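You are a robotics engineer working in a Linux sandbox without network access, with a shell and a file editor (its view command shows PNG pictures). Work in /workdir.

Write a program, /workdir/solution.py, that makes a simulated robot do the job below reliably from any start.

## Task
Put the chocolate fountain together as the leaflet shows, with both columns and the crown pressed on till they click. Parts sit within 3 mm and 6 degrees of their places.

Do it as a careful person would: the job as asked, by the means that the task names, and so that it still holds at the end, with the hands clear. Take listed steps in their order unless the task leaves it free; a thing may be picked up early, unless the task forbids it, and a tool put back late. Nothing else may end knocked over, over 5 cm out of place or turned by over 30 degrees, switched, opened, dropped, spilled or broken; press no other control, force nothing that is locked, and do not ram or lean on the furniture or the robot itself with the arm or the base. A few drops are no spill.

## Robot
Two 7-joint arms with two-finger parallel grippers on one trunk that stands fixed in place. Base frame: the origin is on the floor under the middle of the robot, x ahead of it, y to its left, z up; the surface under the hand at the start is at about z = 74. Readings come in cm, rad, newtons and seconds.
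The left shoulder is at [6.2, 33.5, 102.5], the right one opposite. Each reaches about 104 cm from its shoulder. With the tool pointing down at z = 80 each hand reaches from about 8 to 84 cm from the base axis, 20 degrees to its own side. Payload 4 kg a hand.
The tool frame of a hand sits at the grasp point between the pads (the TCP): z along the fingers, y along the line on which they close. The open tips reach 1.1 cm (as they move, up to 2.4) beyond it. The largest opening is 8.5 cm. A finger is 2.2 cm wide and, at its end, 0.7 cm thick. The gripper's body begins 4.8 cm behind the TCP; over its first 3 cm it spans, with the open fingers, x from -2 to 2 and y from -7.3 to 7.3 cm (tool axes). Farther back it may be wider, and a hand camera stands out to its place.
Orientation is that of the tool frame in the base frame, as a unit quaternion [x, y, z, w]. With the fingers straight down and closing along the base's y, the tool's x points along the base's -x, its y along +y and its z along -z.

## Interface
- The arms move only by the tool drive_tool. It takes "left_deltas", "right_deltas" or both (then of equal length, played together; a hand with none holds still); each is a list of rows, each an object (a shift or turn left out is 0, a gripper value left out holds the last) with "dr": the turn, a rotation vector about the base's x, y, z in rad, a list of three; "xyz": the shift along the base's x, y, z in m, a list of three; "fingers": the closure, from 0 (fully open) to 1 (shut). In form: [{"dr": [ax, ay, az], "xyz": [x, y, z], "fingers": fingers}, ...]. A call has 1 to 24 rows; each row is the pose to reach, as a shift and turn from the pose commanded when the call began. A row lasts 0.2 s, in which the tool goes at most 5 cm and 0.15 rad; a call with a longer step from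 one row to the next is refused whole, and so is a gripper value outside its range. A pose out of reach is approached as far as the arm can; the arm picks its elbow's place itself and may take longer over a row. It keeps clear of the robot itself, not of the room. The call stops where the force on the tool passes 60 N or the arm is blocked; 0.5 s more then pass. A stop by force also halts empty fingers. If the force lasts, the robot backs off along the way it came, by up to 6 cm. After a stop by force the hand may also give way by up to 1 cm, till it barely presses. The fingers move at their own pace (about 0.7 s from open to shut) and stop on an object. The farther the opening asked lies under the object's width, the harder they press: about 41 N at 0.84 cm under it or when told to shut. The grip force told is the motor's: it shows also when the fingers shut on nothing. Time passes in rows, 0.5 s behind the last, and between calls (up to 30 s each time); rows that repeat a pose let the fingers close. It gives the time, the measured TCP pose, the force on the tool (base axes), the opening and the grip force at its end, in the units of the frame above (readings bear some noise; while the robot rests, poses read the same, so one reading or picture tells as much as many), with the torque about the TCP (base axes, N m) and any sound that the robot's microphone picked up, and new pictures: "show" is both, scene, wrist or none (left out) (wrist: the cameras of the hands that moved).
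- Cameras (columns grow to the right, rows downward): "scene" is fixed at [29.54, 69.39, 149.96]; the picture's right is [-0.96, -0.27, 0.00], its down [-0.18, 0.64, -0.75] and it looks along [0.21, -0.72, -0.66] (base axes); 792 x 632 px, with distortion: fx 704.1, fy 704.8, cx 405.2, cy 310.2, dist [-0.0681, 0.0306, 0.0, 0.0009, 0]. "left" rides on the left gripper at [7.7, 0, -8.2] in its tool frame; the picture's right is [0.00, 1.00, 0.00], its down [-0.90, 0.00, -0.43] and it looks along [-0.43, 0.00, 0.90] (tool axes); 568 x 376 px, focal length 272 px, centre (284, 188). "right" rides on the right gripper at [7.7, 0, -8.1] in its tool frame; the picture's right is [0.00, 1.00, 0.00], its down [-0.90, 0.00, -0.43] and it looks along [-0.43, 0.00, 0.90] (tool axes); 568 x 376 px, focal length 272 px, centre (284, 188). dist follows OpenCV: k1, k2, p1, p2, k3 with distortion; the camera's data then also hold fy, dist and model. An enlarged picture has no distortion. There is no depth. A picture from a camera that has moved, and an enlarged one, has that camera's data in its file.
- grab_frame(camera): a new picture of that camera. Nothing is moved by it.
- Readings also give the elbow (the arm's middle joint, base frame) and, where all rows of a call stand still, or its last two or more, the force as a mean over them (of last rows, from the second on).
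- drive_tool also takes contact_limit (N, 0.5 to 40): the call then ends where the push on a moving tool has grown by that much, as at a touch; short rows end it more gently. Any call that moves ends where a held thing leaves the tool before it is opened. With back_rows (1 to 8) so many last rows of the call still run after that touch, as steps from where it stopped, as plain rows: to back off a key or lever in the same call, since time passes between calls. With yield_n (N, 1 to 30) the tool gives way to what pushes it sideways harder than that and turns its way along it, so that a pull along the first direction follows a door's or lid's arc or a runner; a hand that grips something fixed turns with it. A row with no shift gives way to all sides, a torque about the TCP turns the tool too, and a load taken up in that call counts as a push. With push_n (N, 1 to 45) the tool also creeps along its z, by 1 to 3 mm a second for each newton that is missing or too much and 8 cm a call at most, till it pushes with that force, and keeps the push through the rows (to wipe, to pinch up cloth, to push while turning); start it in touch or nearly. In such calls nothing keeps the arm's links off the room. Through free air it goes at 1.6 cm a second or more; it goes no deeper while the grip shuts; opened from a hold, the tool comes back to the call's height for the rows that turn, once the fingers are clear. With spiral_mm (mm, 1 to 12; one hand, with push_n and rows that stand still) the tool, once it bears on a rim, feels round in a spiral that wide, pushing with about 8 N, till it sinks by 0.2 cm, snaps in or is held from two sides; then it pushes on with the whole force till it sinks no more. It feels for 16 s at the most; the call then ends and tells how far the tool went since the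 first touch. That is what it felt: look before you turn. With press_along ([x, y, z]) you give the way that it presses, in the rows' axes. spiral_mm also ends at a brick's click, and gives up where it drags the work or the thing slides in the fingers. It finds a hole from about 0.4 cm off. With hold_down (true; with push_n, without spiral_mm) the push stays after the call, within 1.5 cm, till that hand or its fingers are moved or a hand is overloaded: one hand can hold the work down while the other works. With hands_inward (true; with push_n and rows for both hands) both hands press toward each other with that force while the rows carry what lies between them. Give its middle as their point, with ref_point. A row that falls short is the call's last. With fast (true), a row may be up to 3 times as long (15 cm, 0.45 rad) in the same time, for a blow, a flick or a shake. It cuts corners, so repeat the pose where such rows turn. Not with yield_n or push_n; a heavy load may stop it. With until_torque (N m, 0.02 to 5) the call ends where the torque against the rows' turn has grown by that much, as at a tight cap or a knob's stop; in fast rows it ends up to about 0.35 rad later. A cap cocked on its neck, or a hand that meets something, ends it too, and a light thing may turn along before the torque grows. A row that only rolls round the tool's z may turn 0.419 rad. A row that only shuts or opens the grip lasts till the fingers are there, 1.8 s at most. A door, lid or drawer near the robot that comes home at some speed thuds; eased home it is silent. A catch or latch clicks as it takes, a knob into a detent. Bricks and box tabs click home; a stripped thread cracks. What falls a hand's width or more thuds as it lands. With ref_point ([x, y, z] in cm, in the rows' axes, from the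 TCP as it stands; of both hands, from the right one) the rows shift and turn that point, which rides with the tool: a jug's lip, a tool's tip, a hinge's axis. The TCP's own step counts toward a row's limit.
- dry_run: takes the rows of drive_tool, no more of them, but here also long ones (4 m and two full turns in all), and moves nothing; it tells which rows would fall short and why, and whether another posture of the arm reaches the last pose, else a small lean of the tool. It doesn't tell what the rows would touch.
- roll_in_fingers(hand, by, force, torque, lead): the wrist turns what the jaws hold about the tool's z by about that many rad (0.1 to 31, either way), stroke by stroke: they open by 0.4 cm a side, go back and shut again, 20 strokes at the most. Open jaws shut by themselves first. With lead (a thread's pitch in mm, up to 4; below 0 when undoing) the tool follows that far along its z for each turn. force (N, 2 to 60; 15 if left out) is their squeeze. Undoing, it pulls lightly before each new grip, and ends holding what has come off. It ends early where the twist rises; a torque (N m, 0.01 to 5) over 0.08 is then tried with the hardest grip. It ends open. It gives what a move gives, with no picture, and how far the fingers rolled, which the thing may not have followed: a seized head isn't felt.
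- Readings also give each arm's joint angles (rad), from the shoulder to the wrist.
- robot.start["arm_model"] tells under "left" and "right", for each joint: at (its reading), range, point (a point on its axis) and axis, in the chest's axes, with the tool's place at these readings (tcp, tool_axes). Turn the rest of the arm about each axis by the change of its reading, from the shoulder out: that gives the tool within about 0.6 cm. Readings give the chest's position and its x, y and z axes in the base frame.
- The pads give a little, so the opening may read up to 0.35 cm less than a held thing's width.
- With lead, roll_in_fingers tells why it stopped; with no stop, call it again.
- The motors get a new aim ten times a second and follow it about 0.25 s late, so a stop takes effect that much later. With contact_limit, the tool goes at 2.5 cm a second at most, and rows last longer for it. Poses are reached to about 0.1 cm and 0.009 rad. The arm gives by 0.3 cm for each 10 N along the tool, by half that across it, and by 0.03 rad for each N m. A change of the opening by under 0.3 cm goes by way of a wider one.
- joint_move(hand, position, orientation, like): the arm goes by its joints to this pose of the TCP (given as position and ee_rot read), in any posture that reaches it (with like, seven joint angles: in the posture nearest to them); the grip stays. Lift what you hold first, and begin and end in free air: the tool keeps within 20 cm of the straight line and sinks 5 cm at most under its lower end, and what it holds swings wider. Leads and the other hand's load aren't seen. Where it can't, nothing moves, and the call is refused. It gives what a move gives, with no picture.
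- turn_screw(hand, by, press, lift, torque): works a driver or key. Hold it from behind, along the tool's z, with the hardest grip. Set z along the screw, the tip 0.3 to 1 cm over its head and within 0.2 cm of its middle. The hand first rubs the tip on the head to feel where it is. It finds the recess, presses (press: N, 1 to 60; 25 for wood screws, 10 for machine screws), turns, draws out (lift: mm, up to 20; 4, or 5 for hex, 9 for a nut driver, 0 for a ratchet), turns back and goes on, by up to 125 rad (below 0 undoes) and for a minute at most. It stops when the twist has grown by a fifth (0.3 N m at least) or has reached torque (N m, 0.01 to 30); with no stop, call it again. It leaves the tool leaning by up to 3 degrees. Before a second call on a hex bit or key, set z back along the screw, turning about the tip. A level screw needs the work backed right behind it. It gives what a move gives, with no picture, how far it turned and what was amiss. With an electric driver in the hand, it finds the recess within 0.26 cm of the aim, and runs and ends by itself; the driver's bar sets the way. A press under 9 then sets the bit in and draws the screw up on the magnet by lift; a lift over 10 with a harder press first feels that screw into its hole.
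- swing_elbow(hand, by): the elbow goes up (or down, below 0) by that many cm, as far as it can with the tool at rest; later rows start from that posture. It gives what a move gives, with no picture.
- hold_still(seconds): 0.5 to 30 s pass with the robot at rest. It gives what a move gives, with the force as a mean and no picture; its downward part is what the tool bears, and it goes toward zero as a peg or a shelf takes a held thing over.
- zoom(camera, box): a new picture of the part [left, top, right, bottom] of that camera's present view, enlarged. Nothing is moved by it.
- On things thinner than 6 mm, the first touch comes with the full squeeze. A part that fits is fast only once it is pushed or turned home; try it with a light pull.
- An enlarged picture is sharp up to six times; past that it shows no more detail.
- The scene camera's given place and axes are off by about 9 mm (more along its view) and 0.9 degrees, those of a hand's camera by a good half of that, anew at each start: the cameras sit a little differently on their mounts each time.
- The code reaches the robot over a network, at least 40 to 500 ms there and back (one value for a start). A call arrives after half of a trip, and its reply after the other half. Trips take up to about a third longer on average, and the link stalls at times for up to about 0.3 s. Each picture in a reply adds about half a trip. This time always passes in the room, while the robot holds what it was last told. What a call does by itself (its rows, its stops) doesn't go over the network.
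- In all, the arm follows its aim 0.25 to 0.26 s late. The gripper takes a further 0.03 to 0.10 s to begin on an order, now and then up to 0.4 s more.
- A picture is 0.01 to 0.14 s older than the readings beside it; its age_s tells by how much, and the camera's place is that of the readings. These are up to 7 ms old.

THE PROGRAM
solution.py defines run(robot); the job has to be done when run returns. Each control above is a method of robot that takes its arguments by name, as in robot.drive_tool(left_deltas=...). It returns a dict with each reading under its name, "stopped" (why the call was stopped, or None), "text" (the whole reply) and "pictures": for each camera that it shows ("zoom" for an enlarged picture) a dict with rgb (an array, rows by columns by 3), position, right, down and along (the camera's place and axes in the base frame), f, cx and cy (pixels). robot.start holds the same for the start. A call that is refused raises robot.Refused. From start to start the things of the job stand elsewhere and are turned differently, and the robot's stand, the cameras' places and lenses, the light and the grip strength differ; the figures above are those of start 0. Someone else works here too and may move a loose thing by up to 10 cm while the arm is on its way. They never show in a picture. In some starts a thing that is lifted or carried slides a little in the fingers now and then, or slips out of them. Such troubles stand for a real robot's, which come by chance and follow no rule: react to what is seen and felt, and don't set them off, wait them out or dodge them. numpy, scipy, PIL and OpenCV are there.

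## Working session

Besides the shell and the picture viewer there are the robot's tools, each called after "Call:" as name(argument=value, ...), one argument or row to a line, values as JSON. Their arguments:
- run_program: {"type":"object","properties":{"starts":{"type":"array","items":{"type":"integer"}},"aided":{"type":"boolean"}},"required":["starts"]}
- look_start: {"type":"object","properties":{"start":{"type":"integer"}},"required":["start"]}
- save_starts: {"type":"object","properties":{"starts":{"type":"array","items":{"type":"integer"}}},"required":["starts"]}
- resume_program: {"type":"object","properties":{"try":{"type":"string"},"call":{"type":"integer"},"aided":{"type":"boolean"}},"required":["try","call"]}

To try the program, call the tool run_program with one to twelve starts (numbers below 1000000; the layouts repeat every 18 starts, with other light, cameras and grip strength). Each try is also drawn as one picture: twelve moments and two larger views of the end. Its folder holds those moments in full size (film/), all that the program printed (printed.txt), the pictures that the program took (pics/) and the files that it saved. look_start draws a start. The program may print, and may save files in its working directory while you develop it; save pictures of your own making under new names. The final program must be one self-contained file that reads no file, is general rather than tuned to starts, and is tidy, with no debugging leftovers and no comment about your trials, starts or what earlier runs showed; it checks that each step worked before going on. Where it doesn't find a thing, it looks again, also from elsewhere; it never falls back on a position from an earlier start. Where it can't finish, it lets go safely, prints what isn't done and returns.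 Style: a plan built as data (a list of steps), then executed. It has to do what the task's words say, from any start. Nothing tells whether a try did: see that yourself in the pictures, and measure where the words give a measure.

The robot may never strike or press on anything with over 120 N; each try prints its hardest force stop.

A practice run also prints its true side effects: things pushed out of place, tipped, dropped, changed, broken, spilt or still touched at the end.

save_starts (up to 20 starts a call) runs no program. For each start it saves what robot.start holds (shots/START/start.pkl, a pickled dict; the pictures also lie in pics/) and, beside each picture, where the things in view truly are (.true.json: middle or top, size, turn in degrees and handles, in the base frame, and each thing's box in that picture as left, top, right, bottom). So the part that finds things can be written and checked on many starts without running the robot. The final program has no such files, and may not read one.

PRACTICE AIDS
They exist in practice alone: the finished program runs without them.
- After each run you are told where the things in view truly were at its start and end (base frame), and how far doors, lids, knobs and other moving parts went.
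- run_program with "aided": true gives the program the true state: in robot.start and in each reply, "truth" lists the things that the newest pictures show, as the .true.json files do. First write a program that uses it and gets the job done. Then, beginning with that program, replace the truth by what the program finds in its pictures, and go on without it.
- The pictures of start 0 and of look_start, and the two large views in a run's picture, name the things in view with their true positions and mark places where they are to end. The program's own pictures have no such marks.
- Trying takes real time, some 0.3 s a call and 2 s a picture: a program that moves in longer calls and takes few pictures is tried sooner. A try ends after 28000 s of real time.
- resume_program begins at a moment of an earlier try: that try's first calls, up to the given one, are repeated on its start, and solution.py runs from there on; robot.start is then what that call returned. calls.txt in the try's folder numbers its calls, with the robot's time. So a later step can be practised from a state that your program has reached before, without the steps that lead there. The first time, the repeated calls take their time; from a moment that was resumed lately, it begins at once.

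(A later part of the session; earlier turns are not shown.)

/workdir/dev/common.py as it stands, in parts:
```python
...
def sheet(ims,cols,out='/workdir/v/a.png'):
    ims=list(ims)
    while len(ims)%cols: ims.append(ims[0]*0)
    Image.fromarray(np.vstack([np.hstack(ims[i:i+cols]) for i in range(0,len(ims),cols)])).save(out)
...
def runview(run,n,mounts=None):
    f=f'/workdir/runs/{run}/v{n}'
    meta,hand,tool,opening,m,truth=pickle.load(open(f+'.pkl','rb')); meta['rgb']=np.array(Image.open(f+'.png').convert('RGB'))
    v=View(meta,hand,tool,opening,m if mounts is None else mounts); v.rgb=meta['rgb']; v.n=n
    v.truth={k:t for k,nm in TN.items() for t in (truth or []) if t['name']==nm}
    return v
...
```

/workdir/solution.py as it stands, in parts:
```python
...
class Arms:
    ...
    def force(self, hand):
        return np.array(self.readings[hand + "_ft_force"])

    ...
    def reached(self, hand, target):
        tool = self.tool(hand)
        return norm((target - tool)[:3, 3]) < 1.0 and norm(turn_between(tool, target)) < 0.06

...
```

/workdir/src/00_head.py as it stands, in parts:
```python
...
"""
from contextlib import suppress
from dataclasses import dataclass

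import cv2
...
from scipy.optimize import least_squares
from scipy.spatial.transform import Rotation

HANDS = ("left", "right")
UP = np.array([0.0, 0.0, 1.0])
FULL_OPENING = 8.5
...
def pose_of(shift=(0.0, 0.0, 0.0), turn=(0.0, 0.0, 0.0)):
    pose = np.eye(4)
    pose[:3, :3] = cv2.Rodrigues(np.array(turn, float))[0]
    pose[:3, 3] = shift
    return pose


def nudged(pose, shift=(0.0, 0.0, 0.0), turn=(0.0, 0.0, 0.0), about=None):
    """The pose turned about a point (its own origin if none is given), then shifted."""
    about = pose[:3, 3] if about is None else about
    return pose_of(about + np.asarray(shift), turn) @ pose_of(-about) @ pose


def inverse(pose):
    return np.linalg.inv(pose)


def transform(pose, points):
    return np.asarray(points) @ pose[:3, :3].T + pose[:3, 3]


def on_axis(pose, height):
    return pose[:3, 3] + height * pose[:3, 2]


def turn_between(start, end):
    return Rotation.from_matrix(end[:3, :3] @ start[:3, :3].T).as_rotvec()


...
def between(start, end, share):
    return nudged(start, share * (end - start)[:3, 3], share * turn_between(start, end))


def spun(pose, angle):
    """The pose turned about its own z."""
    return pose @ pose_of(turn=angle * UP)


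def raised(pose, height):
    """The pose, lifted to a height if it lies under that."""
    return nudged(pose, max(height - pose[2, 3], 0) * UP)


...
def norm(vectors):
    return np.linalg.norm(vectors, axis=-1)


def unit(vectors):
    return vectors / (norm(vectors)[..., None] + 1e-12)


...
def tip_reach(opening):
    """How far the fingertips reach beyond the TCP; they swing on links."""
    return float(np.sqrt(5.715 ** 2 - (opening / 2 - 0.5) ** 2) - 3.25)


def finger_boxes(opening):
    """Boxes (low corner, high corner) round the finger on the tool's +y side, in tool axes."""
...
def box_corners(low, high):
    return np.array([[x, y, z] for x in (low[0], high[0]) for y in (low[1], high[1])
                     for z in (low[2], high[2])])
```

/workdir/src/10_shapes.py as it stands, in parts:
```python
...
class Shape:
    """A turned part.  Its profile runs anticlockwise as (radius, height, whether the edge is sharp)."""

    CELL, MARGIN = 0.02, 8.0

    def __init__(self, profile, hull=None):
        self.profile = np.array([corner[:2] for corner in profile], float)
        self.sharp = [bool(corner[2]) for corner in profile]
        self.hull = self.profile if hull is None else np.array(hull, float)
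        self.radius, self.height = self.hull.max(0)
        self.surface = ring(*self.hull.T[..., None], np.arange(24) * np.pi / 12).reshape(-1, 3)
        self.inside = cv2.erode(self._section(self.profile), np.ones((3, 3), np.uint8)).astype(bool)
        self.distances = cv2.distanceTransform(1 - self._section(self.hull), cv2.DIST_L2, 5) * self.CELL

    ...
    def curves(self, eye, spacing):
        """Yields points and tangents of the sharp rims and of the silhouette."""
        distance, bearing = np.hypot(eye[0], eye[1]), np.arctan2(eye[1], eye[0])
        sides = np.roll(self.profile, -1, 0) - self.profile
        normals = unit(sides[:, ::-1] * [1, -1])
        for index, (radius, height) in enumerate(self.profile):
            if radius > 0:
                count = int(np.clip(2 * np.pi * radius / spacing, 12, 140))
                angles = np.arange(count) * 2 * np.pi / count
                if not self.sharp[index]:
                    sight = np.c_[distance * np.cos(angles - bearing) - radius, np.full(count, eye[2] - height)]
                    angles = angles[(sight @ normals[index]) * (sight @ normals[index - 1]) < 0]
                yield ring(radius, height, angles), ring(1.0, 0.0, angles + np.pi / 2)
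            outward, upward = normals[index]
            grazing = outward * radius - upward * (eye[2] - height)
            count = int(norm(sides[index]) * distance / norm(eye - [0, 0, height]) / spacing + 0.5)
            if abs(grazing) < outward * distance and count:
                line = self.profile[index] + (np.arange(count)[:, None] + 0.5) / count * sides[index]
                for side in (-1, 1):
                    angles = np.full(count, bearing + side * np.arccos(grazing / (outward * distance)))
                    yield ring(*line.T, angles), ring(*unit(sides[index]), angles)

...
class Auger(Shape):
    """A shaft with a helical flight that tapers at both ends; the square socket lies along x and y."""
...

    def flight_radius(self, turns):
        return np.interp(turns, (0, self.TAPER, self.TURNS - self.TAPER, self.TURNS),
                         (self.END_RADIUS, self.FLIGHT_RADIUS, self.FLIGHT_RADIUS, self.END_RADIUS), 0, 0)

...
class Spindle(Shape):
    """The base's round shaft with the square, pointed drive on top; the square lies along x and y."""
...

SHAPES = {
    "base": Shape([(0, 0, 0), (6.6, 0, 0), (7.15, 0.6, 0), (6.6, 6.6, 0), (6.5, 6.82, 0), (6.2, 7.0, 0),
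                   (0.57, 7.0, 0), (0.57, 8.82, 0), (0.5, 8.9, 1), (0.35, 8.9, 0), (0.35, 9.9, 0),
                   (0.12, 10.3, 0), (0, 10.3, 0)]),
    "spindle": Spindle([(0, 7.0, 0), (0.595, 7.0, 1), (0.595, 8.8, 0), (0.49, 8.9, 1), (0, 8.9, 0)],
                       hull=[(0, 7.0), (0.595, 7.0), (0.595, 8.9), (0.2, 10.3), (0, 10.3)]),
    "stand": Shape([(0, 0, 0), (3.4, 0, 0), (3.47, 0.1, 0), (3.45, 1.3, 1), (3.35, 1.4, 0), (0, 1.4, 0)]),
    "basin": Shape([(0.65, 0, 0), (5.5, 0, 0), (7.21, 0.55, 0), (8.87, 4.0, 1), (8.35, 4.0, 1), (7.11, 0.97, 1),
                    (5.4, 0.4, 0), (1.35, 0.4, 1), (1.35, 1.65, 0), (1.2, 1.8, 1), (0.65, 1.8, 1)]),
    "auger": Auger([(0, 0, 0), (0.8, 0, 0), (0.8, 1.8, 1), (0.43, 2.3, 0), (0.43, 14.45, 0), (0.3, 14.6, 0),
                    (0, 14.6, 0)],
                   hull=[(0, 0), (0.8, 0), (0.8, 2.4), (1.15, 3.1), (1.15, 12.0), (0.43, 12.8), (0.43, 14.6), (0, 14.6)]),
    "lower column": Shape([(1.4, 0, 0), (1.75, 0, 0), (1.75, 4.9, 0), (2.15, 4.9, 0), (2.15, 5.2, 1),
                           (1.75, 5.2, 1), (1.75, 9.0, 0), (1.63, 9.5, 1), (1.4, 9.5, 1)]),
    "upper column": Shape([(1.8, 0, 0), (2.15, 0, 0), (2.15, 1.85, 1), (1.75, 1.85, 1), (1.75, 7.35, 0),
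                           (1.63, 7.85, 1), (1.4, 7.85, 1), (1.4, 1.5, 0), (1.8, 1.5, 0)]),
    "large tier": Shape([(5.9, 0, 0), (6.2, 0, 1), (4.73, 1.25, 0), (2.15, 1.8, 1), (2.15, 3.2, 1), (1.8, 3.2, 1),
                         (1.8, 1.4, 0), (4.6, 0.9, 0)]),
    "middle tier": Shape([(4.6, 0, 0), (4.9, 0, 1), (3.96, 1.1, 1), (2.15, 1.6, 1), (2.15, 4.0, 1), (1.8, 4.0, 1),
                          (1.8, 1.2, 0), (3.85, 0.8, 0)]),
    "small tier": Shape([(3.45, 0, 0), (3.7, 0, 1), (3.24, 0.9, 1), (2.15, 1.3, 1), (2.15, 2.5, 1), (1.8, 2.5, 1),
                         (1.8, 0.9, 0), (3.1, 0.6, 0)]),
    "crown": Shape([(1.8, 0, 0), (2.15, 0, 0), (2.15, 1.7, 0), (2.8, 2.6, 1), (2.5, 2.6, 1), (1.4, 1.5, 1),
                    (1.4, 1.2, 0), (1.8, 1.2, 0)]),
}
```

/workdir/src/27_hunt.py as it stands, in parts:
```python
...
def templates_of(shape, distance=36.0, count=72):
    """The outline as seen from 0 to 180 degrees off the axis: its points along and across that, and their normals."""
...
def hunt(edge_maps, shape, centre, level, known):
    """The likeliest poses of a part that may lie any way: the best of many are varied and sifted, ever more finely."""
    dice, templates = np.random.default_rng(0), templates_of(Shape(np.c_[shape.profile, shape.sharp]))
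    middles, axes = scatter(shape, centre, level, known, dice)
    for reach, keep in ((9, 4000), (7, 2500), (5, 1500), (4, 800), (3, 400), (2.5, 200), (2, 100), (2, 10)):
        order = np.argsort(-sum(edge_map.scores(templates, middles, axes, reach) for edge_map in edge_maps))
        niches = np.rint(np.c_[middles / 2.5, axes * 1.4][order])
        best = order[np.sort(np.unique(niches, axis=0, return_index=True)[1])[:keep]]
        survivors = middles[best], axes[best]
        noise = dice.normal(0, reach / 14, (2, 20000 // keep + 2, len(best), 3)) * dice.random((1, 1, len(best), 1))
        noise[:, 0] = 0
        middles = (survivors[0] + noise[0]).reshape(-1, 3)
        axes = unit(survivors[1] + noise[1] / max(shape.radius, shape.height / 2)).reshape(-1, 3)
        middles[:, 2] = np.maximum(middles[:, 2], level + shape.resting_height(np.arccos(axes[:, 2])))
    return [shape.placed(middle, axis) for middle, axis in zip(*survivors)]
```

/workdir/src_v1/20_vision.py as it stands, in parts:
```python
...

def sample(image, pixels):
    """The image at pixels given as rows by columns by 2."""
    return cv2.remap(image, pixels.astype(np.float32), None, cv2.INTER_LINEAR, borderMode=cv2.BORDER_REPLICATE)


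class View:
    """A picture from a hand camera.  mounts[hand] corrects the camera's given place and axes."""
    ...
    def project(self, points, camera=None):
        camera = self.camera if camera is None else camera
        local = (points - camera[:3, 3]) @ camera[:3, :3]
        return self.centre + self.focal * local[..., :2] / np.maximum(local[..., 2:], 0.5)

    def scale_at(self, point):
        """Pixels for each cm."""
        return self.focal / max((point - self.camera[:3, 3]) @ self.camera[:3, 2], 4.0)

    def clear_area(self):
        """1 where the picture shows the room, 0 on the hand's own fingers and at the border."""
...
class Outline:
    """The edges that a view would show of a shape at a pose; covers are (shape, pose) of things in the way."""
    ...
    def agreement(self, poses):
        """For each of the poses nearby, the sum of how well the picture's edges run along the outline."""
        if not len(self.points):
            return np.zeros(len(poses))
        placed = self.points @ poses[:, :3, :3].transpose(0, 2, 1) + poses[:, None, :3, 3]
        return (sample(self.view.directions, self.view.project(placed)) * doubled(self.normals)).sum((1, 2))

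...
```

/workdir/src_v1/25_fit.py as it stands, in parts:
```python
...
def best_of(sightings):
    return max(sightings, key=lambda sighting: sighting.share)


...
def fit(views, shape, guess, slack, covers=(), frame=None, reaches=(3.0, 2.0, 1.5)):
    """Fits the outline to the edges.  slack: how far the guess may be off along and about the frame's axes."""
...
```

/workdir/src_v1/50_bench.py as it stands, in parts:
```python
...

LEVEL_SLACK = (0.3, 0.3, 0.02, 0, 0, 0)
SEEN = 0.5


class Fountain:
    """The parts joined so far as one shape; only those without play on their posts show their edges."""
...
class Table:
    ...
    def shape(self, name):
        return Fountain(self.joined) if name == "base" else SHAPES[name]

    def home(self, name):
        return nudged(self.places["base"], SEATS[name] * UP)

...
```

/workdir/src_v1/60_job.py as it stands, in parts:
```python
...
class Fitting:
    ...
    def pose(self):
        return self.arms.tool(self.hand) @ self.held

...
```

View /workdir/start0/pics/000_scene.png

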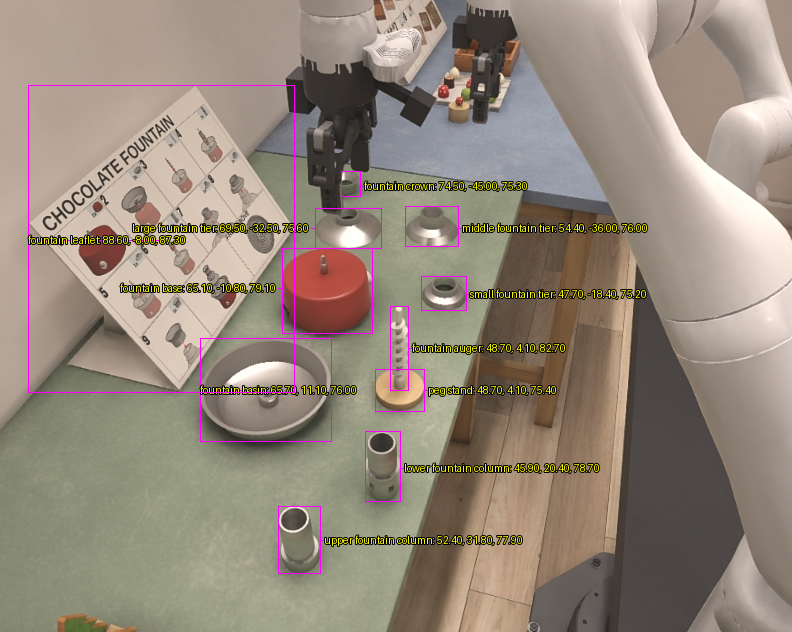

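```bash
cd /workdir && grep -h -B1 -A3 "slipped" runs/023_*/log.txt | grep -E "^ *#|REFUSED" | cut -c1-170 | head -20; grep -h "left the tool" runs/02*/log.txt | cut -c1-330 | head -3; echo; grep -h -E "between" runs/023_start10/log.txt runs/023_start14/log.txt | cut -c1-110; python3 - <<'E'
exec(open('/workdir/dev/common.py').read())
v=runview('023_start10',5); print(v.truth.get('auger') or list(v.truth.values())[0])
E
cat > dev/t8.py <<'E'
exec(open('/workdir/dev/common.py').read())
from scipy import ndimage
from scipy.spatial.distance import cdist
def bare_table(views, things, level):
    cells = np.dstack([*np.mgrid[15:111, -70:71], np.full((96, 141), level)])
    room = np.min([norm(cells - pose[:3, 3]) - shape.radius for shape, pose in things], 0)
    votes = 0
    for view in views:
        pixels = view.project(cells)
        seen, hues = sample(view.clear_area(), pixels) > 0.99, unit(sample(cv2.blur(view.image,(5,5)), pixels))
        if (seen & (room > 1) & (room < 5)).sum() > 300:
            votes += seen & (norm(hues - np.median(hues[seen & (room > 1) & (room < 5)], 0)) < 0.035)
    return cells, (votes >= 2) | (room < 2), votes
ims=[]
for r in sorted(glob.glob('/workdir/runs/023_*')):
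    r=os.path.basename(r); m=runview(r,13).mounts
    views=[runview(r,n,m) for n in range(1,13)]
    T={}
    for v in views: T.update(v.truth)
    things=[(SHAPES[k],pose_of([*t['centre'][:2],74])) for k,t in T.items()]
    cells,bare,votes=bare_table(views,things,74.)
    im=np.dstack([bare*120,np.minimum(votes*25,255),bare*120]).astype(np.uint8)[::-1,::-1]
    ims.append(np.pad(cv2.resize(im,None,fx=2,fy=2,interpolation=0),((1,1),(1,1),(0,0)),constant_values=255))
sheet(ims,4)
E
python3 dev/t8.py
```

```text
    REFUSED drive_tool Trouble('it slipped out of the fingers')
  #116 drive l []  -> [ 51.83  31.47 104.39]y45.8t145.7 F [ 0.2  0.  -0.2] w 6.070 g 0
    REFUSED drive_tool Trouble('it slipped out of the fingers')
  #150 drive l []  -> [66.67 -7.06 89.88]y-10.5t145.6 F [-0.9  0.1  0.4] w 6.910 g 0
    REFUSED drive_tool Trouble('it slipped out of the fingers')
  #166 drive l []  -> [66.49 -7.6  89.93]y-10.6t145.4 F [-0.7 -0.2 -0.2] w 6.920 g 0
    REFUSED drive_tool Trouble('it slipped out of the fingers')
  #185 drive l []  -> [ 73.78  47.66 102.84]y-10.5t145.5 F [0.  0.4 0.3] w 6.080 g 0
    REFUSED drive_tool Trouble('it slipped out of the fingers')
  #118 drive l []  -> [37.16 -8.19 93.46]y-16.4t145.8 F [ 0.   0.4 -0.7] w 6.070 g 0
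    REFUSED drive_tool Trouble('it slipped out of the fingers')
  #289 drive r []  -> [ 39.12 -24.94 101.64]y-68.0t145.7 F [-0.6  0.  -0.3] w 6.910 g 0
  #58 drive l [11.7  19.23 -0.16]  -> [51.59 17.12 95.71]y22.6t157.1 F [-0.5 -0.8  0.1] w 2.370 g 2 q [ 0.39  0.36 -0.2   1.82  0.56  0.81 -1.32] | heard: thud
  REFUSED drive_tool Trouble('it slipped out of the fingers')
  #59 drive l []  -> [51.61 17.12 95.28]y22.7t157.1 F [ 0.5 -0.4 -1.3] w 5.370 g 0
    REFUSED drive_tool Trouble('it slipped out of the fingers')
  #216 drive l []  -> [43.73 31.54 95.93]y63.2t145.5 F [-0.3  0.8  0. ] w 6.190 g 0
#282 drive r [-0.02 -0.14  6.29]  -> [58.21 -1.88 97.19]y19.0t151.2 F [-0.8 -0.9  1.5] w 6.240 g 0 q [ 3.05 -0.71  2.03  1.65  1.14  0.93 -1.07] | stopped in row 4 (right hand): the held thing left the tool; the commanded pose is now the measured one
#367 drive r [ 0.01 -0.03  6.29]  -> [58.23 -1.96 97.29]y18.7t151.3 F [-0.7  0.1  1.3] w 6.220 g 0 q [ 3.05 -0.7   2.04  1.65  1.12  0.92 -1.06] | stopped in row 4 (right hand): the held thing left the tool; the commanded pose is now the measured one
#323 drive r [-0.01 -0.01  6.47]  -> [66.16 -7.74 97.08]y14.6t151.4 F [-0.7 -0.4  1.1] w 6.230 g 0 q [ 0.47  0.56  0.04  1.47  0.1   0.62 -0.25] | stopped in row 4 (right hand): the held thing left the tool; the commanded pose is now the measured one

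    between <[60.83 18.01 74.03]y0.0t0.0 407/441=0.91> [-0.01  0.02  0.02]
    between <[44.66  3.55 75.4 ]y-94.8t0.1 162/251=0.63> [ 0.05  0.02 -0.01]
    between <[41.43 27.98 74.01]y0.0t0.0 277/349=0.78> [ 0.02 -0.02 -0.01]
    between <[ 63.67 -21.57  74.04]y0.0t0.0 269/376=0.70> [0.   0.02 0.02]
    between <[53.34 34.84 74.02]y0.0t0.0 270/339=0.78> [0.   0.01 0.01]
    between <[ 44.97 -37.15  74.03]y0.0t0.0 409/524=0.77> [-0.01  0.03  0.02]
    between <[ 45.92 -21.64  74.04]y0.0t0.0 441/552=0.79> [ 0.02 -0.02  0.03]
    between <[ 60.23 -40.07  74.03]y0.0t0.0 356/406=0.86> [-0.01  0.01  0.01]
    between <[58.9  27.92 74.04]y0.0t0.0 427/445=0.94> [-0.01  0.03  0.01]
    between <[44.44  9.87 75.4 ]y-73.1t0.1 168/230=0.71> [ 0.02 -0.02 -0.  ]
    between <[41.43 41.19 74.02]y0.0t0.0 240/335=0.70> [ 0.02  0.01 -0.01]
    between <[ 61.34 -26.52  74.04]y0.0t0.0 303/379=0.78> [-0.02 -0.02  0.01]
    between <[42.15 30.73 74.03]y0.0t0.0 244/313=0.76> [0.   0.01 0.  ]
    between <[ 44.84 -35.38  74.04]y0.0t0.0 451/554=0.80> [0.01 0.01 0.01]
    between <[44.18 -6.52 74.  ]y0.0t0.0 447/549=0.80> [-0.03  0.01 -0.04]
    between <[ 59.15 -42.65  74.01]y0.0t0.0 376/410=0.90> [ 0.02 -0.02 -0.02]
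{'name': 'fountain auger', 'centre': [44.6, 3.6, 82.7], 'size': [2.3, 2.3, 14.6], 'yaw': -95.0, 'tilt': 0, 'foot_top_z': [75.4, 90.0]}
```

View /workdir/v/a.png

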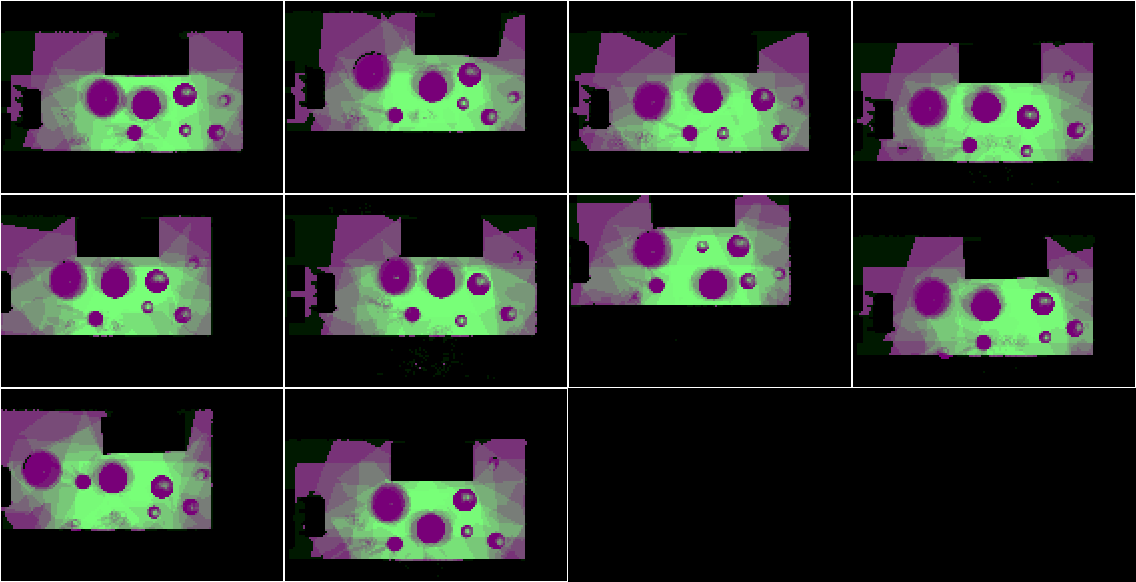

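```bash
cd /workdir && rm -rf src_v2 && cp -r src src_v2 && python3 - <<'E'
import re
def sub(f,a,b,n=1):
    s=open(f).read(); assert a in s,(f,a); open(f,'w').write(s.replace(a,b) if n==0 else s.replace(a,b,n))
f='src/00_head.py'
sub(f,'''from contextlib import suppress
from dataclasses import dataclass
''','''from collections import Counter
from contextlib import suppress
from dataclasses import dataclass
from functools import lru_cache
from itertools import product
''')
sub(f,'''from scipy.spatial.transform''','''from scipy.spatial.distance import cdist
from scipy.spatial.transform''')
sub(f,'''    return np.array([[x, y, z] for x in (low[0], high[0]) for y in (low[1], high[1])
                     for z in (low[2], high[2])])
''','''    return np.array(list(product(*zip(low, high))))


def balls_at(poses, balls):
    """Balls (x, y, z, radius), set out at each of the poses."""
    return np.vstack([np.c_[transform(pose, balls[:, :3]), balls[:, 3]] for pose in poses])


def rise_over(balls, posts, margin):
    """How far balls must be lifted to clear the posts (x, y, top, radius) that stand within margin of them."""
    near = cdist(balls[:, :2], posts[:, :2]) < balls[:, 3:] + posts[:, 3] + margin
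    return (posts[:, 2] - balls[:, 2:3] + balls[:, 3:]).max(where=near, initial=-np.inf)


def cheapest(options):
    return min(options, key=lambda option: option[0])
''')
sub(f,'''def raised(pose, height):''','''def backed(pose, distance):
    """The pose drawn back along its own z."""
    return pose @ pose_of(-distance * UP)


def raised(pose, height):''')
f='src/10_shapes.py'
sub(f,'''                if not self.sharp[index]:
                    sight = np.c_[distance * np.cos(angles - bearing) - radius, np.full(count, eye[2] - height)]
                    angles = angles[(sight @ normals[index]) * (sight @ normals[index - 1]) < 0]
''','''                sight = np.c_[distance * np.cos(angles - bearing) - radius, np.full(count, eye[2] - height)]
                faces_seen = (sight @ normals[[index - 1, index]].T > 0).sum(1)
                angles = angles[faces_seen > 0 if self.sharp[index] else faces_seen == 1]
''')
s=open(f).read()
s=s[:s.index('SHAPES = {')]+'''SHAPES = {
    "base": Shape([(0, 0, 0), (6.6, 0, 0), (7.15, 0.6, 0), (6.6, 6.6, 0), (6.5, 6.82, 0), (6.2, 7.0, 0),
                   (0.57, 7.0, 0), (0.57, 8.82, 0), (0.5, 8.9, 1), (0.35, 8.9, 0), (0.35, 9.9, 0),
                   (0.12, 10.3, 0), (0, 10.3, 0)]),
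    "spindle": Spindle([(0, 7.0, 0), (0.595, 7.0, 1), (0.595, 8.8, 0), (0.49, 8.9, 1), (0, 8.9, 0)],
                       hull=[(0, 7.0), (0.595, 7.0), (0.595, 8.9), (0.2, 10.3), (0, 10.3)]),
    "stand": Shape([(0, 0, 0), (3.4, 0, 0), (3.47, 0.1, 0), (3.45, 1.3, 1), (3.35, 1.4, 0), (0, 1.4, 0)],
                   hull=[(0, 0), (3.47, 0), (3.47, 1.4), (0.45, 1.4), (0.45, 2.8), (0, 2.8)]),
    "basin": Shape([(0.65, 0, 1), (5.5, 0, 0), (7.21, 0.55, 0), (8.87, 4.0, 1), (8.35, 4.0, 1), (7.11, 0.97, 1),
                    (5.4, 0.4, 0), (1.35, 0.4, 1), (1.35, 1.65, 0), (1.2, 1.8, 1), (0.65, 1.8, 1)]),
    "auger": Auger([(0, 0, 0), (0.8, 0, 1), (0.8, 1.8, 1), (0.43, 2.3, 0), (0.43, 14.45, 0), (0.3, 14.6, 0),
                    (0, 14.6, 0)],
                   hull=[(0, 0), (0.8, 0), (0.8, 2.4), (1.15, 3.1), (1.15, 12.0), (0.43, 12.8), (0.43, 14.6),
                         (0, 14.6)]),
    "lower column": Shape([(1.4, 0, 1), (1.75, 0, 1), (1.75, 4.9, 1), (2.15, 4.9, 1), (2.15, 5.2, 1),
                           (1.75, 5.2, 1), (1.75, 9.0, 0), (1.63, 9.5, 1), (1.4, 9.5, 1)]),
    "upper column": Shape([(1.8, 0, 1), (2.15, 0, 1), (2.15, 1.85, 1), (1.75, 1.85, 1), (1.75, 7.35, 0),
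                           (1.63, 7.85, 1), (1.4, 7.85, 1), (1.4, 1.5, 1), (1.8, 1.5, 0)]),
    "large tier": Shape([(5.9, 0, 0), (6.2, 0, 1), (4.73, 1.25, 0), (2.15, 1.8, 1), (2.15, 3.2, 1), (1.8, 3.2, 1),
                         (1.8, 1.4, 1), (4.6, 0.9, 0)]),
    "middle tier": Shape([(4.6, 0, 0), (4.9, 0, 1), (3.96, 1.1, 1), (2.15, 1.6, 1), (2.15, 4.0, 1), (1.8, 4.0, 1),
                          (1.8, 1.2, 1), (3.85, 0.8, 0)]),
    "small tier": Shape([(3.45, 0, 0), (3.7, 0, 1), (3.24, 0.9, 1), (2.15, 1.3, 1), (2.15, 2.5, 1), (1.8, 2.5, 1),
                         (1.8, 0.9, 1), (3.1, 0.6, 0)]),
    "crown": Shape([(1.8, 0, 1), (2.15, 0, 1), (2.15, 1.7, 0), (2.8, 2.6, 1), (2.5, 2.6, 1), (1.4, 1.5, 1),
                    (1.4, 1.2, 1), (1.8, 1.2, 0)]),
}

'''
open(f,'w').write(s)
f='src/27_hunt.py'
sub(f,'templates_of(Shape(np.c_[shape.profile, shape.sharp]))','templates_of(shape)')
open(f,'a').write('''

def refine(views, shape, pose, covers, reach):
    """Tries a pose end for end, spun, and slid by up to reach along its axis, and fits the most promising."""
    scale = max(view.scale_at(shape.middle(pose)) for view in views)
    slides = np.array([pose_of(slide * UP) for slide in np.arange(-reach, reach, 1 / scale)])
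    trials = []
    for flip, spin in product((0, np.pi), shape.SPINS):
        guess = spun(nudged(pose, turn=flip * pose[:3, 0], about=shape.middle(pose)), spin)
        outlines = [Outline(view, shape, guess, covers, gap=5.0) for view in views]
        scores = sum(outline.agreement(guess @ slides) - 0.15 * len(outline.points) for outline in outlines)
        trials.append((scores.max(), guess @ slides[scores.argmax()]))
    return best_of(fit(views, shape, guess, FREE_SLACK, covers, reaches=(max(0.2 * scale, 3), 3, 2, 1.5))
                   for _, guess in sorted(trials, key=lambda trial: -trial[0])[:4])

''')
f='src/10_shapes.py'
sub(f,'''    CELL, MARGIN = 0.02, 8.0
''','''    CELL, MARGIN = 0.02, 8.0
    SPINS = (0.0,)  # turns about its axis at which it looks different
''')
sub(f,'''    def flight_radius''','''    SPINS = np.arange(0, 2 * np.pi, 0.3)

    def flight_radius''')
sub(f,'''0.428

    SPINS''','''0.428
    SPINS''')
f='src/20_vision.py'
sub(f,'''def sample(image''','''LEVEL_SLACK = (0.3, 0.3, 0.02, 0, 0, 0)
FREE_SLACK = (0.3, 0.3, 0.3, 0.1, 0.1, 0.1)


def sample(image''')
E
cat > src/30_arms.py <<'E'

# ---------------------------------------------------------------- arms

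UPPER_ARM, FOREARM, WRIST_TO_TCP = 42.1, 31.4, 31.0
JOINT_LIMITS = np.array([(-2.0, 2.0), (-1.0, 1.8), (-1, 1), (0.35, 2.42), (-2.6, 2.6), (0.1, 1.92), (-2.8, 2.8)])
JOINT_EASE = np.array([(-1.2, 1.2), (0.1, 1.4), (0, 0), (0.80, 2.15), (-1.3, 1.3), (0.4, 1.60), (-2.0, 2.0)])
CREEP = 0.11
SIDE = {"left": 1, "right": -1}
OTHER = {"left": "right", "right": "left"}
LENS = np.array([7.7, 0.0, -8.15])
BODY_BALLS = ([(0, 0, -6.8, 2.2), (0, 0, -10.5, 4.0), (8.3, 0, -9.7, 2.4), (5.5, 0, -11, 1.5), (-5, 0, -12, 2.8),
               (6, 2.5, -17, 3), (6, -2.5, -17, 3)] + [(0, 0, z, 4.8) for z in range(-14, -35, -4)])


class Trouble(Exception):
    """Something didn't go as planned."""


def leaning(yaw, lean, place=(0.0, 0.0, 0.0)):
    """A tool pose with the camera out along yaw and the fingers pointing down and, by lean, that way too."""
    return pose_of(place, yaw * UP) @ pose_of(turn=(0, -lean, 0)) @ pose_of(turn=(np.pi, 0, 0))


@lru_cache
def hand_balls(opening):
    """Balls in tool axes that stand in for the hand, with some room to spare round its thicker parts."""
    boxes = np.array(finger_boxes(opening))
    finger = [(*corner, 0) for corner in box_corners(*boxes[0])]
    for low, high in boxes:
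        radius = (high - low).min() / 2
        counts = np.ceil((high - low) / (2.01 * radius)).astype(int)
        finger += [(*centre, radius) for centre in product(*map(np.linspace, low + radius, high - radius, counts))]
    return np.vstack([finger, np.multiply(finger, (1, -1, 1, 1)), BODY_BALLS]) * (1, 1, 1, 1.15)


class Arms:
    """The robot's controls in terms of tool poses."""

    def __init__(self, robot):
        self.robot = robot
        self.readings = dict(robot.start)
        self.mounts = {hand: np.eye(4) for hand in HANDS}
        self.shoulders = {hand: np.add(robot.start["chest position"], robot.start["arm_model"][hand]["point"][1])
                          for hand in HANDS}
        self.loads = {}    # the width of what each hand holds
        self.clicks = 0    # joints heard to click, less those heard to pop

    def call(self, control, **arguments):
        """Runs a control; listens to the joints, and watches what the hands hold."""
        try:
            reply = getattr(self.robot, control)(**arguments)
        except self.robot.Refused as refusal:
            raise Trouble(f"the robot refused {control}") from refusal
        self.readings.update(reply)
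        for line in reply["text"].splitlines():
            if line.startswith("heard"):
                self.clicks += line.count("snap") + line.count("click") - line.count("pop")
        for hand, width in list(self.loads.items()):
            if self.opening(hand) < width - 0.55:
                del self.loads[hand]
                raise Trouble("it slipped out of the fingers")
        return reply

    def tool(self, hand):
        turn = Rotation.from_quat(self.readings[hand + "_ee_rot"]).as_rotvec()
        return pose_of(self.readings[hand + "_position"], turn)

    def opening(self, hand):
        return self.readings[hand + "_grip_width"]

    def bearing(self, hand, point):
        x, y = np.asarray(point)[:2] - self.shoulders[hand][:2]
        return float(np.arctan2(y, x))

    # ---- postures

    def posture(self, hand, tool):
        """The joint angles that reach a pose with the elbow at its highest."""
        mirror = np.diag([1, SIDE[hand], 1])
        wrist = mirror @ (on_axis(tool, -WRIST_TO_TCP) - self.shoulders[hand])
        elbow = np.arccos(np.clip((wrist @ wrist - UPPER_ARM ** 2 - FOREARM ** 2) / (2 * UPPER_ARM * FOREARM), -1, 1))
        bearing = np.arctan2(wrist[1], wrist[0])
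        shoulder = (np.arctan2(norm(wrist[:2]), wrist[2])
                    - np.arctan2(FOREARM * np.sin(elbow), UPPER_ARM + FOREARM * np.cos(elbow)))
        forearm = (pose_of(turn=bearing * UP) @ pose_of(turn=(0, shoulder + elbow, 0)))[:3, :3]
        axes = forearm.T @ mirror @ tool[:3, :3] @ mirror
        return np.array([-bearing, shoulder, 0.0, elbow, np.arctan2(axes[1, 2], axes[0, 2]),
                         np.arccos(np.clip(axes[2, 2], -1, 1)), np.arctan2(-axes[2, 1], axes[2, 0])])

    def strain(self, hand, tool):
        """0 for a comfortable pose, about 1 near a joint's limit, infinite beyond it."""
        excess = np.maximum((self.posture(hand, tool)[:, None] - JOINT_EASE) / (JOINT_LIMITS - JOINT_EASE), 0)
        return np.inf if excess.max() > 1 else float((excess ** 2).sum())

    def way(self, hand, target, pace):
        """Poses on the straight line to a target, turning as the joints would so that none meets its stop."""
        start, mirror, way = self.tool(hand), np.diag([1, SIDE[hand], 1, 1]), []
        first, last = self.posture(hand, start), self.posture(hand, target)
        count = int(max(norm((target - start)[:3, 3]) / pace, np.abs(last - first).max() / 0.12)) + 2
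        for place, joints in zip(np.linspace(start[:3, 3], target[:3, 3], count), np.linspace(first, last, count)):
            turn = (Rotation.from_euler("ZY", [-joints[0], joints[1] + joints[3]])
                    * Rotation.from_euler("ZYZ", joints[4:] - (0, 0, np.pi)))
            way.append(pose_of(place) @ mirror @ pose_of(turn=turn.as_rotvec()) @ mirror)
        return way

    # ---- moves

    def follow(self, hand, waypoints, pace=3.5, **options):
        """Takes the tool through the poses, pace cm a row; tells why it was stopped, if it was."""
        path = [self.tool(hand)]
        for goal in waypoints:
            last = path[-1]
            count = int(max(norm((goal - last)[:3, 3]) / pace, norm(turn_between(last, goal)) / 0.12)) + 1
            path += [between(last, goal, share) for share in np.arange(1, count + 1) / count]
        for first in range(0, len(path) - 1, 16):
            rows = [{"xyz": ((pose - path[first])[:3, 3] / 100).tolist(),
                     "dr": turn_between(path[first], pose).tolist()} for pose in path[first + 1:first + 17]]
            stopped = self.call("drive_tool", **{hand + "_deltas": rows}, **options)["stopped"]
            if stopped:
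                return str(stopped)
        return ""

    def move(self, hand, target, **options):
        """Moves the tool straight to a pose, but for turns finer than the arm can make; tells whether it got there."""
        tool = self.tool(hand)
        if norm(turn_between(tool, target)) < 0.008:
            target = nudged(tool, (target - tool)[:3, 3])
        stopped = self.follow(hand, [target], **options)
        if "left the tool" in stopped:
            self.call("hold_still", seconds=1.0)
            stopped = self.follow(hand, [target], **options)
        return not stopped

    def shift(self, hand, shift, **options):
        return self.move(hand, nudged(self.tool(hand), shift), **options)

    def reach(self, hand, target, pace=1.0):
        """Moves gently to a pose among the things."""
        if not self.move(hand, target, pace=pace, contact_limit=6):
            raise Trouble("the hand met something on its way")

    def settle(self, hand, target, tolerance=0.07):
        """Takes out what is left between the tool and a pose that it has all but reached."""
        for _ in range(4):
            miss = (target - self.tool(hand))[:3, 3]
            if np.abs(miss).max() < tolerance or not self.shift(hand, 0.8 * miss, contact_limit=10):
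                break

    def arrived(self, hand, target):
        """Whether the tool is at a pose, with the upper arm untwisted."""
        tool = self.tool(hand)
        return (norm((target - tool)[:3, 3]) < 1.0 and norm(turn_between(tool, target)) < 0.06
                and abs(self.readings[hand + "_joint angles"][2]) < 1.7)

    def raise_elbow(self, hand):
        highest = self.shoulders[hand][2] + UPPER_ARM * np.cos(self.posture(hand, self.tool(hand))[1])
        sag = highest - self.readings[hand + "_elbow"][2]
        if sag > 2.0:
            self.call("swing_elbow", hand=hand, by=float(sag))

    def swing(self, hand, target):
        """Goes to a pose in free air by the joints, into the posture with the elbow up."""
        self.call("joint_move", hand=hand, position=target[:3, 3].tolist(),
                  orientation=Rotation.from_matrix(target[:3, :3]).as_quat().tolist(),
                  like=self.posture(hand, target).tolist())

    def press(self, hand, direction, depth, force):
        """Creeps on till a click is heard, by no more than depth and force."""
        row = {"xyz": (CREEP * direction / 100).tolist()}
        for _ in range(int(depth / CREEP)):
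            reply = self.call("drive_tool", **{hand + "_deltas": [row] * 4})
            if "snap" in reply["text"] or -np.dot(reply[hand + "_ft_force"], direction) > force:
                break

    # ---- fingers and cameras

    def set_opening(self, hand, opening):
        self.loads.pop(hand, None)
        closure = float(np.clip(1 - opening / FULL_OPENING, 0, 1))
        self.call("drive_tool", **{hand + "_deltas": [{"fingers": closure}] * 2})

    def grip(self, hand, width):
        self.set_opening(hand, 0.0)
        if abs(self.opening(hand) - width) > 0.45:
            raise Trouble("the fingers didn't close on it")
        self.loads[hand] = self.opening(hand)

    def look(self, hand):
        picture = self.call("grab_frame", camera=hand)["pictures"][hand]
        return View(picture, hand, self.tool(hand), self.opening(hand), self.mounts)

    def look_closely(self, view, points, margin):
        """An enlarged picture of the points and margin cm round them; the hand must be where it took the view."""
        pixels = view.project(np.array(points))
        half = np.ptp(pixels, axis=0) / 2 + margin * view.scale_at(np.mean(points, 0))
        half = view.size * np.clip((half / view.size).max(), 1 / 12, 1 / 2)
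        middle = np.clip((pixels.min(0) + pixels.max(0)) / 2, half, view.size - half)
        box = np.r_[middle - half, middle + half].tolist()
        picture = self.call("zoom", camera=view.hand, box=box)["pictures"]["zoom"]
        return View(picture, view.hand, view.tool, view.opening, self.mounts)

E
cat > src/40_plan.py <<'E'

# ---------------------------------------------------------------- the plan

@dataclass(frozen=True)
class Hold:
    """A way to grip a part across its axis."""
    width: float
    height: float         # of the grip over the part's foot
    leans: tuple          # angles between the fingers and the part's axis that suit it, best first
    depth: float = 1.0    # how far the fingertips reach past the axis

    @property
    def pads(self):
        """Where the pads bear on the part, in the tool's frame."""
        return pose_of((tip_reach(self.width) - self.depth) * UP)

    @property
    def opening(self):
        return self.width + 1.8

    def grip(self, lean):
        """The tool's pose in the part's frame."""
        return leaning(0.0, lean, self.height * UP) @ inverse(self.pads)


@dataclass(frozen=True)
class Push:
    """A push with the fingertips on a part, which clicks a joint home."""
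    joint: str
    tip: tuple            # where the fingertips' middle is as they touch: (ahead of the part's axis, over its foot)
    opening: float
    lean: float = 0.5
    slant: float = 0.0    # of the push, from the vertical
    force: float = 5.5

    @property
    def tool(self):
        """The tool's pose in the part's frame."""
        return backed(leaning(0.0, self.lean, (self.tip[0], 0, self.tip[1])), tip_reach(self.opening))


@dataclass(frozen=True)
class Step:
    """One picture of the leaflet: a part is threaded on the post of an earlier one."""
    part: str
    post: str
    seat: float           # height of the part's foot over the table once it is home
    hold: Hold            # the hold with which it is put on
    rescues: tuple = ()   # holds with which it is picked up after a fall, to be passed to the other hand
    push: Push = None
    mouth: float = 0.0    # height of its bore's lower end over its foot
    catch: float = 0.0    # it is let go this far over its seat, and pushed from there
    keyed: bool = False   # it fits only in quarter turns


PAST_AUGER = (0.6, 0.75, 0.52, 0.9, 1.05, 1.2)
FROM_FOOT = tuple(side * lean for lean in (1.9, 1.57, 2.25, 2.7, 3.1, 1.25) for side in (1, -1))
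PLAN = [
    Step("basin", "spindle", 7.0, Hold(2.7, 2.03, (0.6, 0.7, 0.4))),
    Step("auger", "spindle", 8.9, Hold(0.9, 14.03, (0.25, 0.35, 0.55)), keyed=True,
         rescues=(Hold(1.6, 0.9, FROM_FOOT, 0.5), Hold(2.3, 6.5, FROM_FOOT, 0.5))),
    Step("lower column", "basin", 7.4, Hold(3.5, 8.15, PAST_AUGER),
         rescues=(Hold(3.5, 3.0, FROM_FOOT), Hold(3.5, 1.2, FROM_FOOT)),
         push=Push("lower column", (0.9, 10.1), 2.85, lean=0.6)),
    Step("large tier", "lower column", 11.2, Hold(4.3, 3.42, PAST_AUGER), mouth=1.4,
         push=Push("lower column", (-5.45, 0.65), 0.0, lean=0.72, slant=0.72, force=9.0)),
    Step("upper column", "lower column", 15.35, Hold(3.5, 6.45, PAST_AUGER), catch=0.2,
         rescues=(Hold(4.3, 0.9, FROM_FOOT), Hold(3.5, 3.4, FROM_FOOT[:4])),
         push=Push("upper column", (0.95, 8.4), 2.35)),
    Step("middle tier", "upper column", 16.0, Hold(4.3, 3.47, PAST_AUGER), mouth=1.2),
    Step("small tier", "upper column", 19.1, Hold(4.3, 2.89, PAST_AUGER), mouth=0.9,
         push=Push("upper column", (0.95, 1.5), 6.2)),
    Step("crown", "upper column", 22.0, Hold(5.6, 2.55, PAST_AUGER), catch=0.2,
         rescues=(Hold(4.3, 0.3, FROM_FOOT),),
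         push=Push("crown", (0.95, 3.15), 4.7)),
]
SEATS = {"base": 0.0, "spindle": 0.0, **{step.part: step.seat for step in PLAN}}
POST_TOPS = {"spindle": 10.3, "basin": 8.8, "lower column": 16.9, "upper column": 23.2}
STAND_HEIGHT = 1.4

E
grep -h -A14 "> thread" runs/023_start10/log.txt | sed -n 33,52p | cut -c1-200;  grep -h -A8 "> click" runs/023_start10/log.txt runs/023_start14/log.txt | head -9 | cut -c1-200; grep -h -A7 "> click" runs/023_start14/log.txt | head -8 | cut -c1-200; grep -h "heard" runs/02*/log.txt | sed 's/.*heard/heard/' | cut -c1-40 | sort | uniq -c
```

```text
  > thread
    > line_up
      #118 grab v45
      #119 zoom v46
      in hand <[58.19 -1.99 98.37]y-79.1t0.4 227/259=0.85> moved [ 0.01  0.02 -0.03] [ 0.03 -0.14  0.02]
      post <[58.32 -1.99 81.02]y92.3t0.0 78/108=0.67>
    < line_up True
    #120 drive l [ 0.1 -0.   0. ]  -> [ 57.47  -1.68 107.62]y-16.1t145.1 F [-0.2 -0.7 -0.7] w 3.420 g 34
    #121 drive l [  0.01  -0.04 -11.83] {contact_limit:4} -> [57.5  -1.78 95.67]y-16.2t145.1 F [-0.5 -0.2 -1. ] w 3.420 g 34
    #122 drive l [ 0.   -0.01 -3.45] {contact_limit:4} -> [57.54 -1.7  92.23]y-16.2t145.1 F [ 0.7  0.5 -0.4] w 3.420 g 34
    #123 drive l [-0.04 -0.02  0.09]  -> [57.57 -1.75 92.48]y-16.1t145.1 F [ 0.9 -0.1 -0.5] w 3.420 g 34
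    #124 drive l [-0.07  0.02 -0.11]  -> [57.4  -1.64 92.31]y-16.1t145.1 F [ 0.3  0.4 -1.1] w 3.420 g 33
    #125 drive l [ 0.07 -0.06  0.02]  -> [57.5  -1.78 92.32]y-16.1t145.1 F [-0.1  0.1  0. ] w 3.420 g 34
    #126 drive l [-0.01  0.05  0.01]  -> [57.42 -1.67 92.24]y-16.1t145.1 F [-0.2 -0.5 -0.5] w 3.420 g 34
    #127 drive l [-0.  -0.  -1.4] {contact_limit:5} -> [57.44 -1.72 90.91]y-16.1t145.1 F [-0.7  1.   0.2] w 3.420 g 34
--
  > thread
    > line_up
      #158 grab v56
      #159 zoom v57
  > click
    #128 drive l []  -> [57.44 -1.72 90.88]y-16.1t145.3 F [ 0.   1.  -0.2] w 3.420 g 14
    #129 drive l [-0.   -0.   -0.11]  -> [57.47 -1.71 90.77]y-16.1t145.1 F [ 0.1 -0.6  0.2] w 3.420 g 15
    #130 drive l [-0.   -0.   -0.11]  -> [57.47 -1.72 90.74]y-16.1t145.1 F [ 0.  -0.3  2.4] w 3.420 g 14
    #131 drive l [-0.   -0.   -0.11]  -> [57.5  -1.7  90.73]y-16.1t145.2 F [0.  0.9 2.7] w 3.420 g 14
    #132 drive l [-0.   -0.   -0.11]  -> [57.48 -1.72 90.62]y-16.1t145.1 F [-0.1  0.5  3.8] w 3.420 g 15 | heard: snap
  > let_go
    #133 drive l []  -> [57.44 -1.69 90.51]y-16.1t145.1 F [-0.6  0.7  0.5] w 6.130 g 0
    #134 drive l [ 0.    0.   13.01]  -> [ 57.42  -1.73 103.45]y-16.1t145.1 F [ 0.6  0.3 -0.3] w 6.130 g 0 q [ 0.89  0.41  0.26  1.57  0.22  0.62 -0.55]
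  > click
    #132 drive l []  -> [60.96  1.13 90.94]y-11.5t145.9 F [ 0.6  0.2 -0.1] w 3.450 g 22
    #133 drive l []  -> [60.96  1.14 91.04]y-11.5t145.9 F [ 0.8 -0.5  0.4] w 3.450 g 12
    #134 drive l [-0.   -0.   -0.11]  -> [60.95  1.1  90.9 ]y-11.5t145.9 F [-0.4  0.6 -0.8] w 3.450 g 12
    #135 drive l [-0.   -0.   -0.11]  -> [60.94  1.12 90.86]y-11.5t145.9 F [ 1.  -0.6  0.8] w 3.450 g 12
    #136 drive l [-0.   -0.   -0.11]  -> [60.94  1.15 90.73]y-11.5t145.9 F [-0.1  1.7  2.5] w 3.450 g 12 | heard: snap
  > let_go
    #137 drive l []  -> [60.97  1.04 90.65]y-11.5t145.9 F [ 0.5  0.3 -0.7] w 6.070 g 0
     18 heard: pop
     46 heard: snap
      1 heard: snap | stopped in row 13 (right h
      9 heard: snap, pop
      3 heard: thud
```

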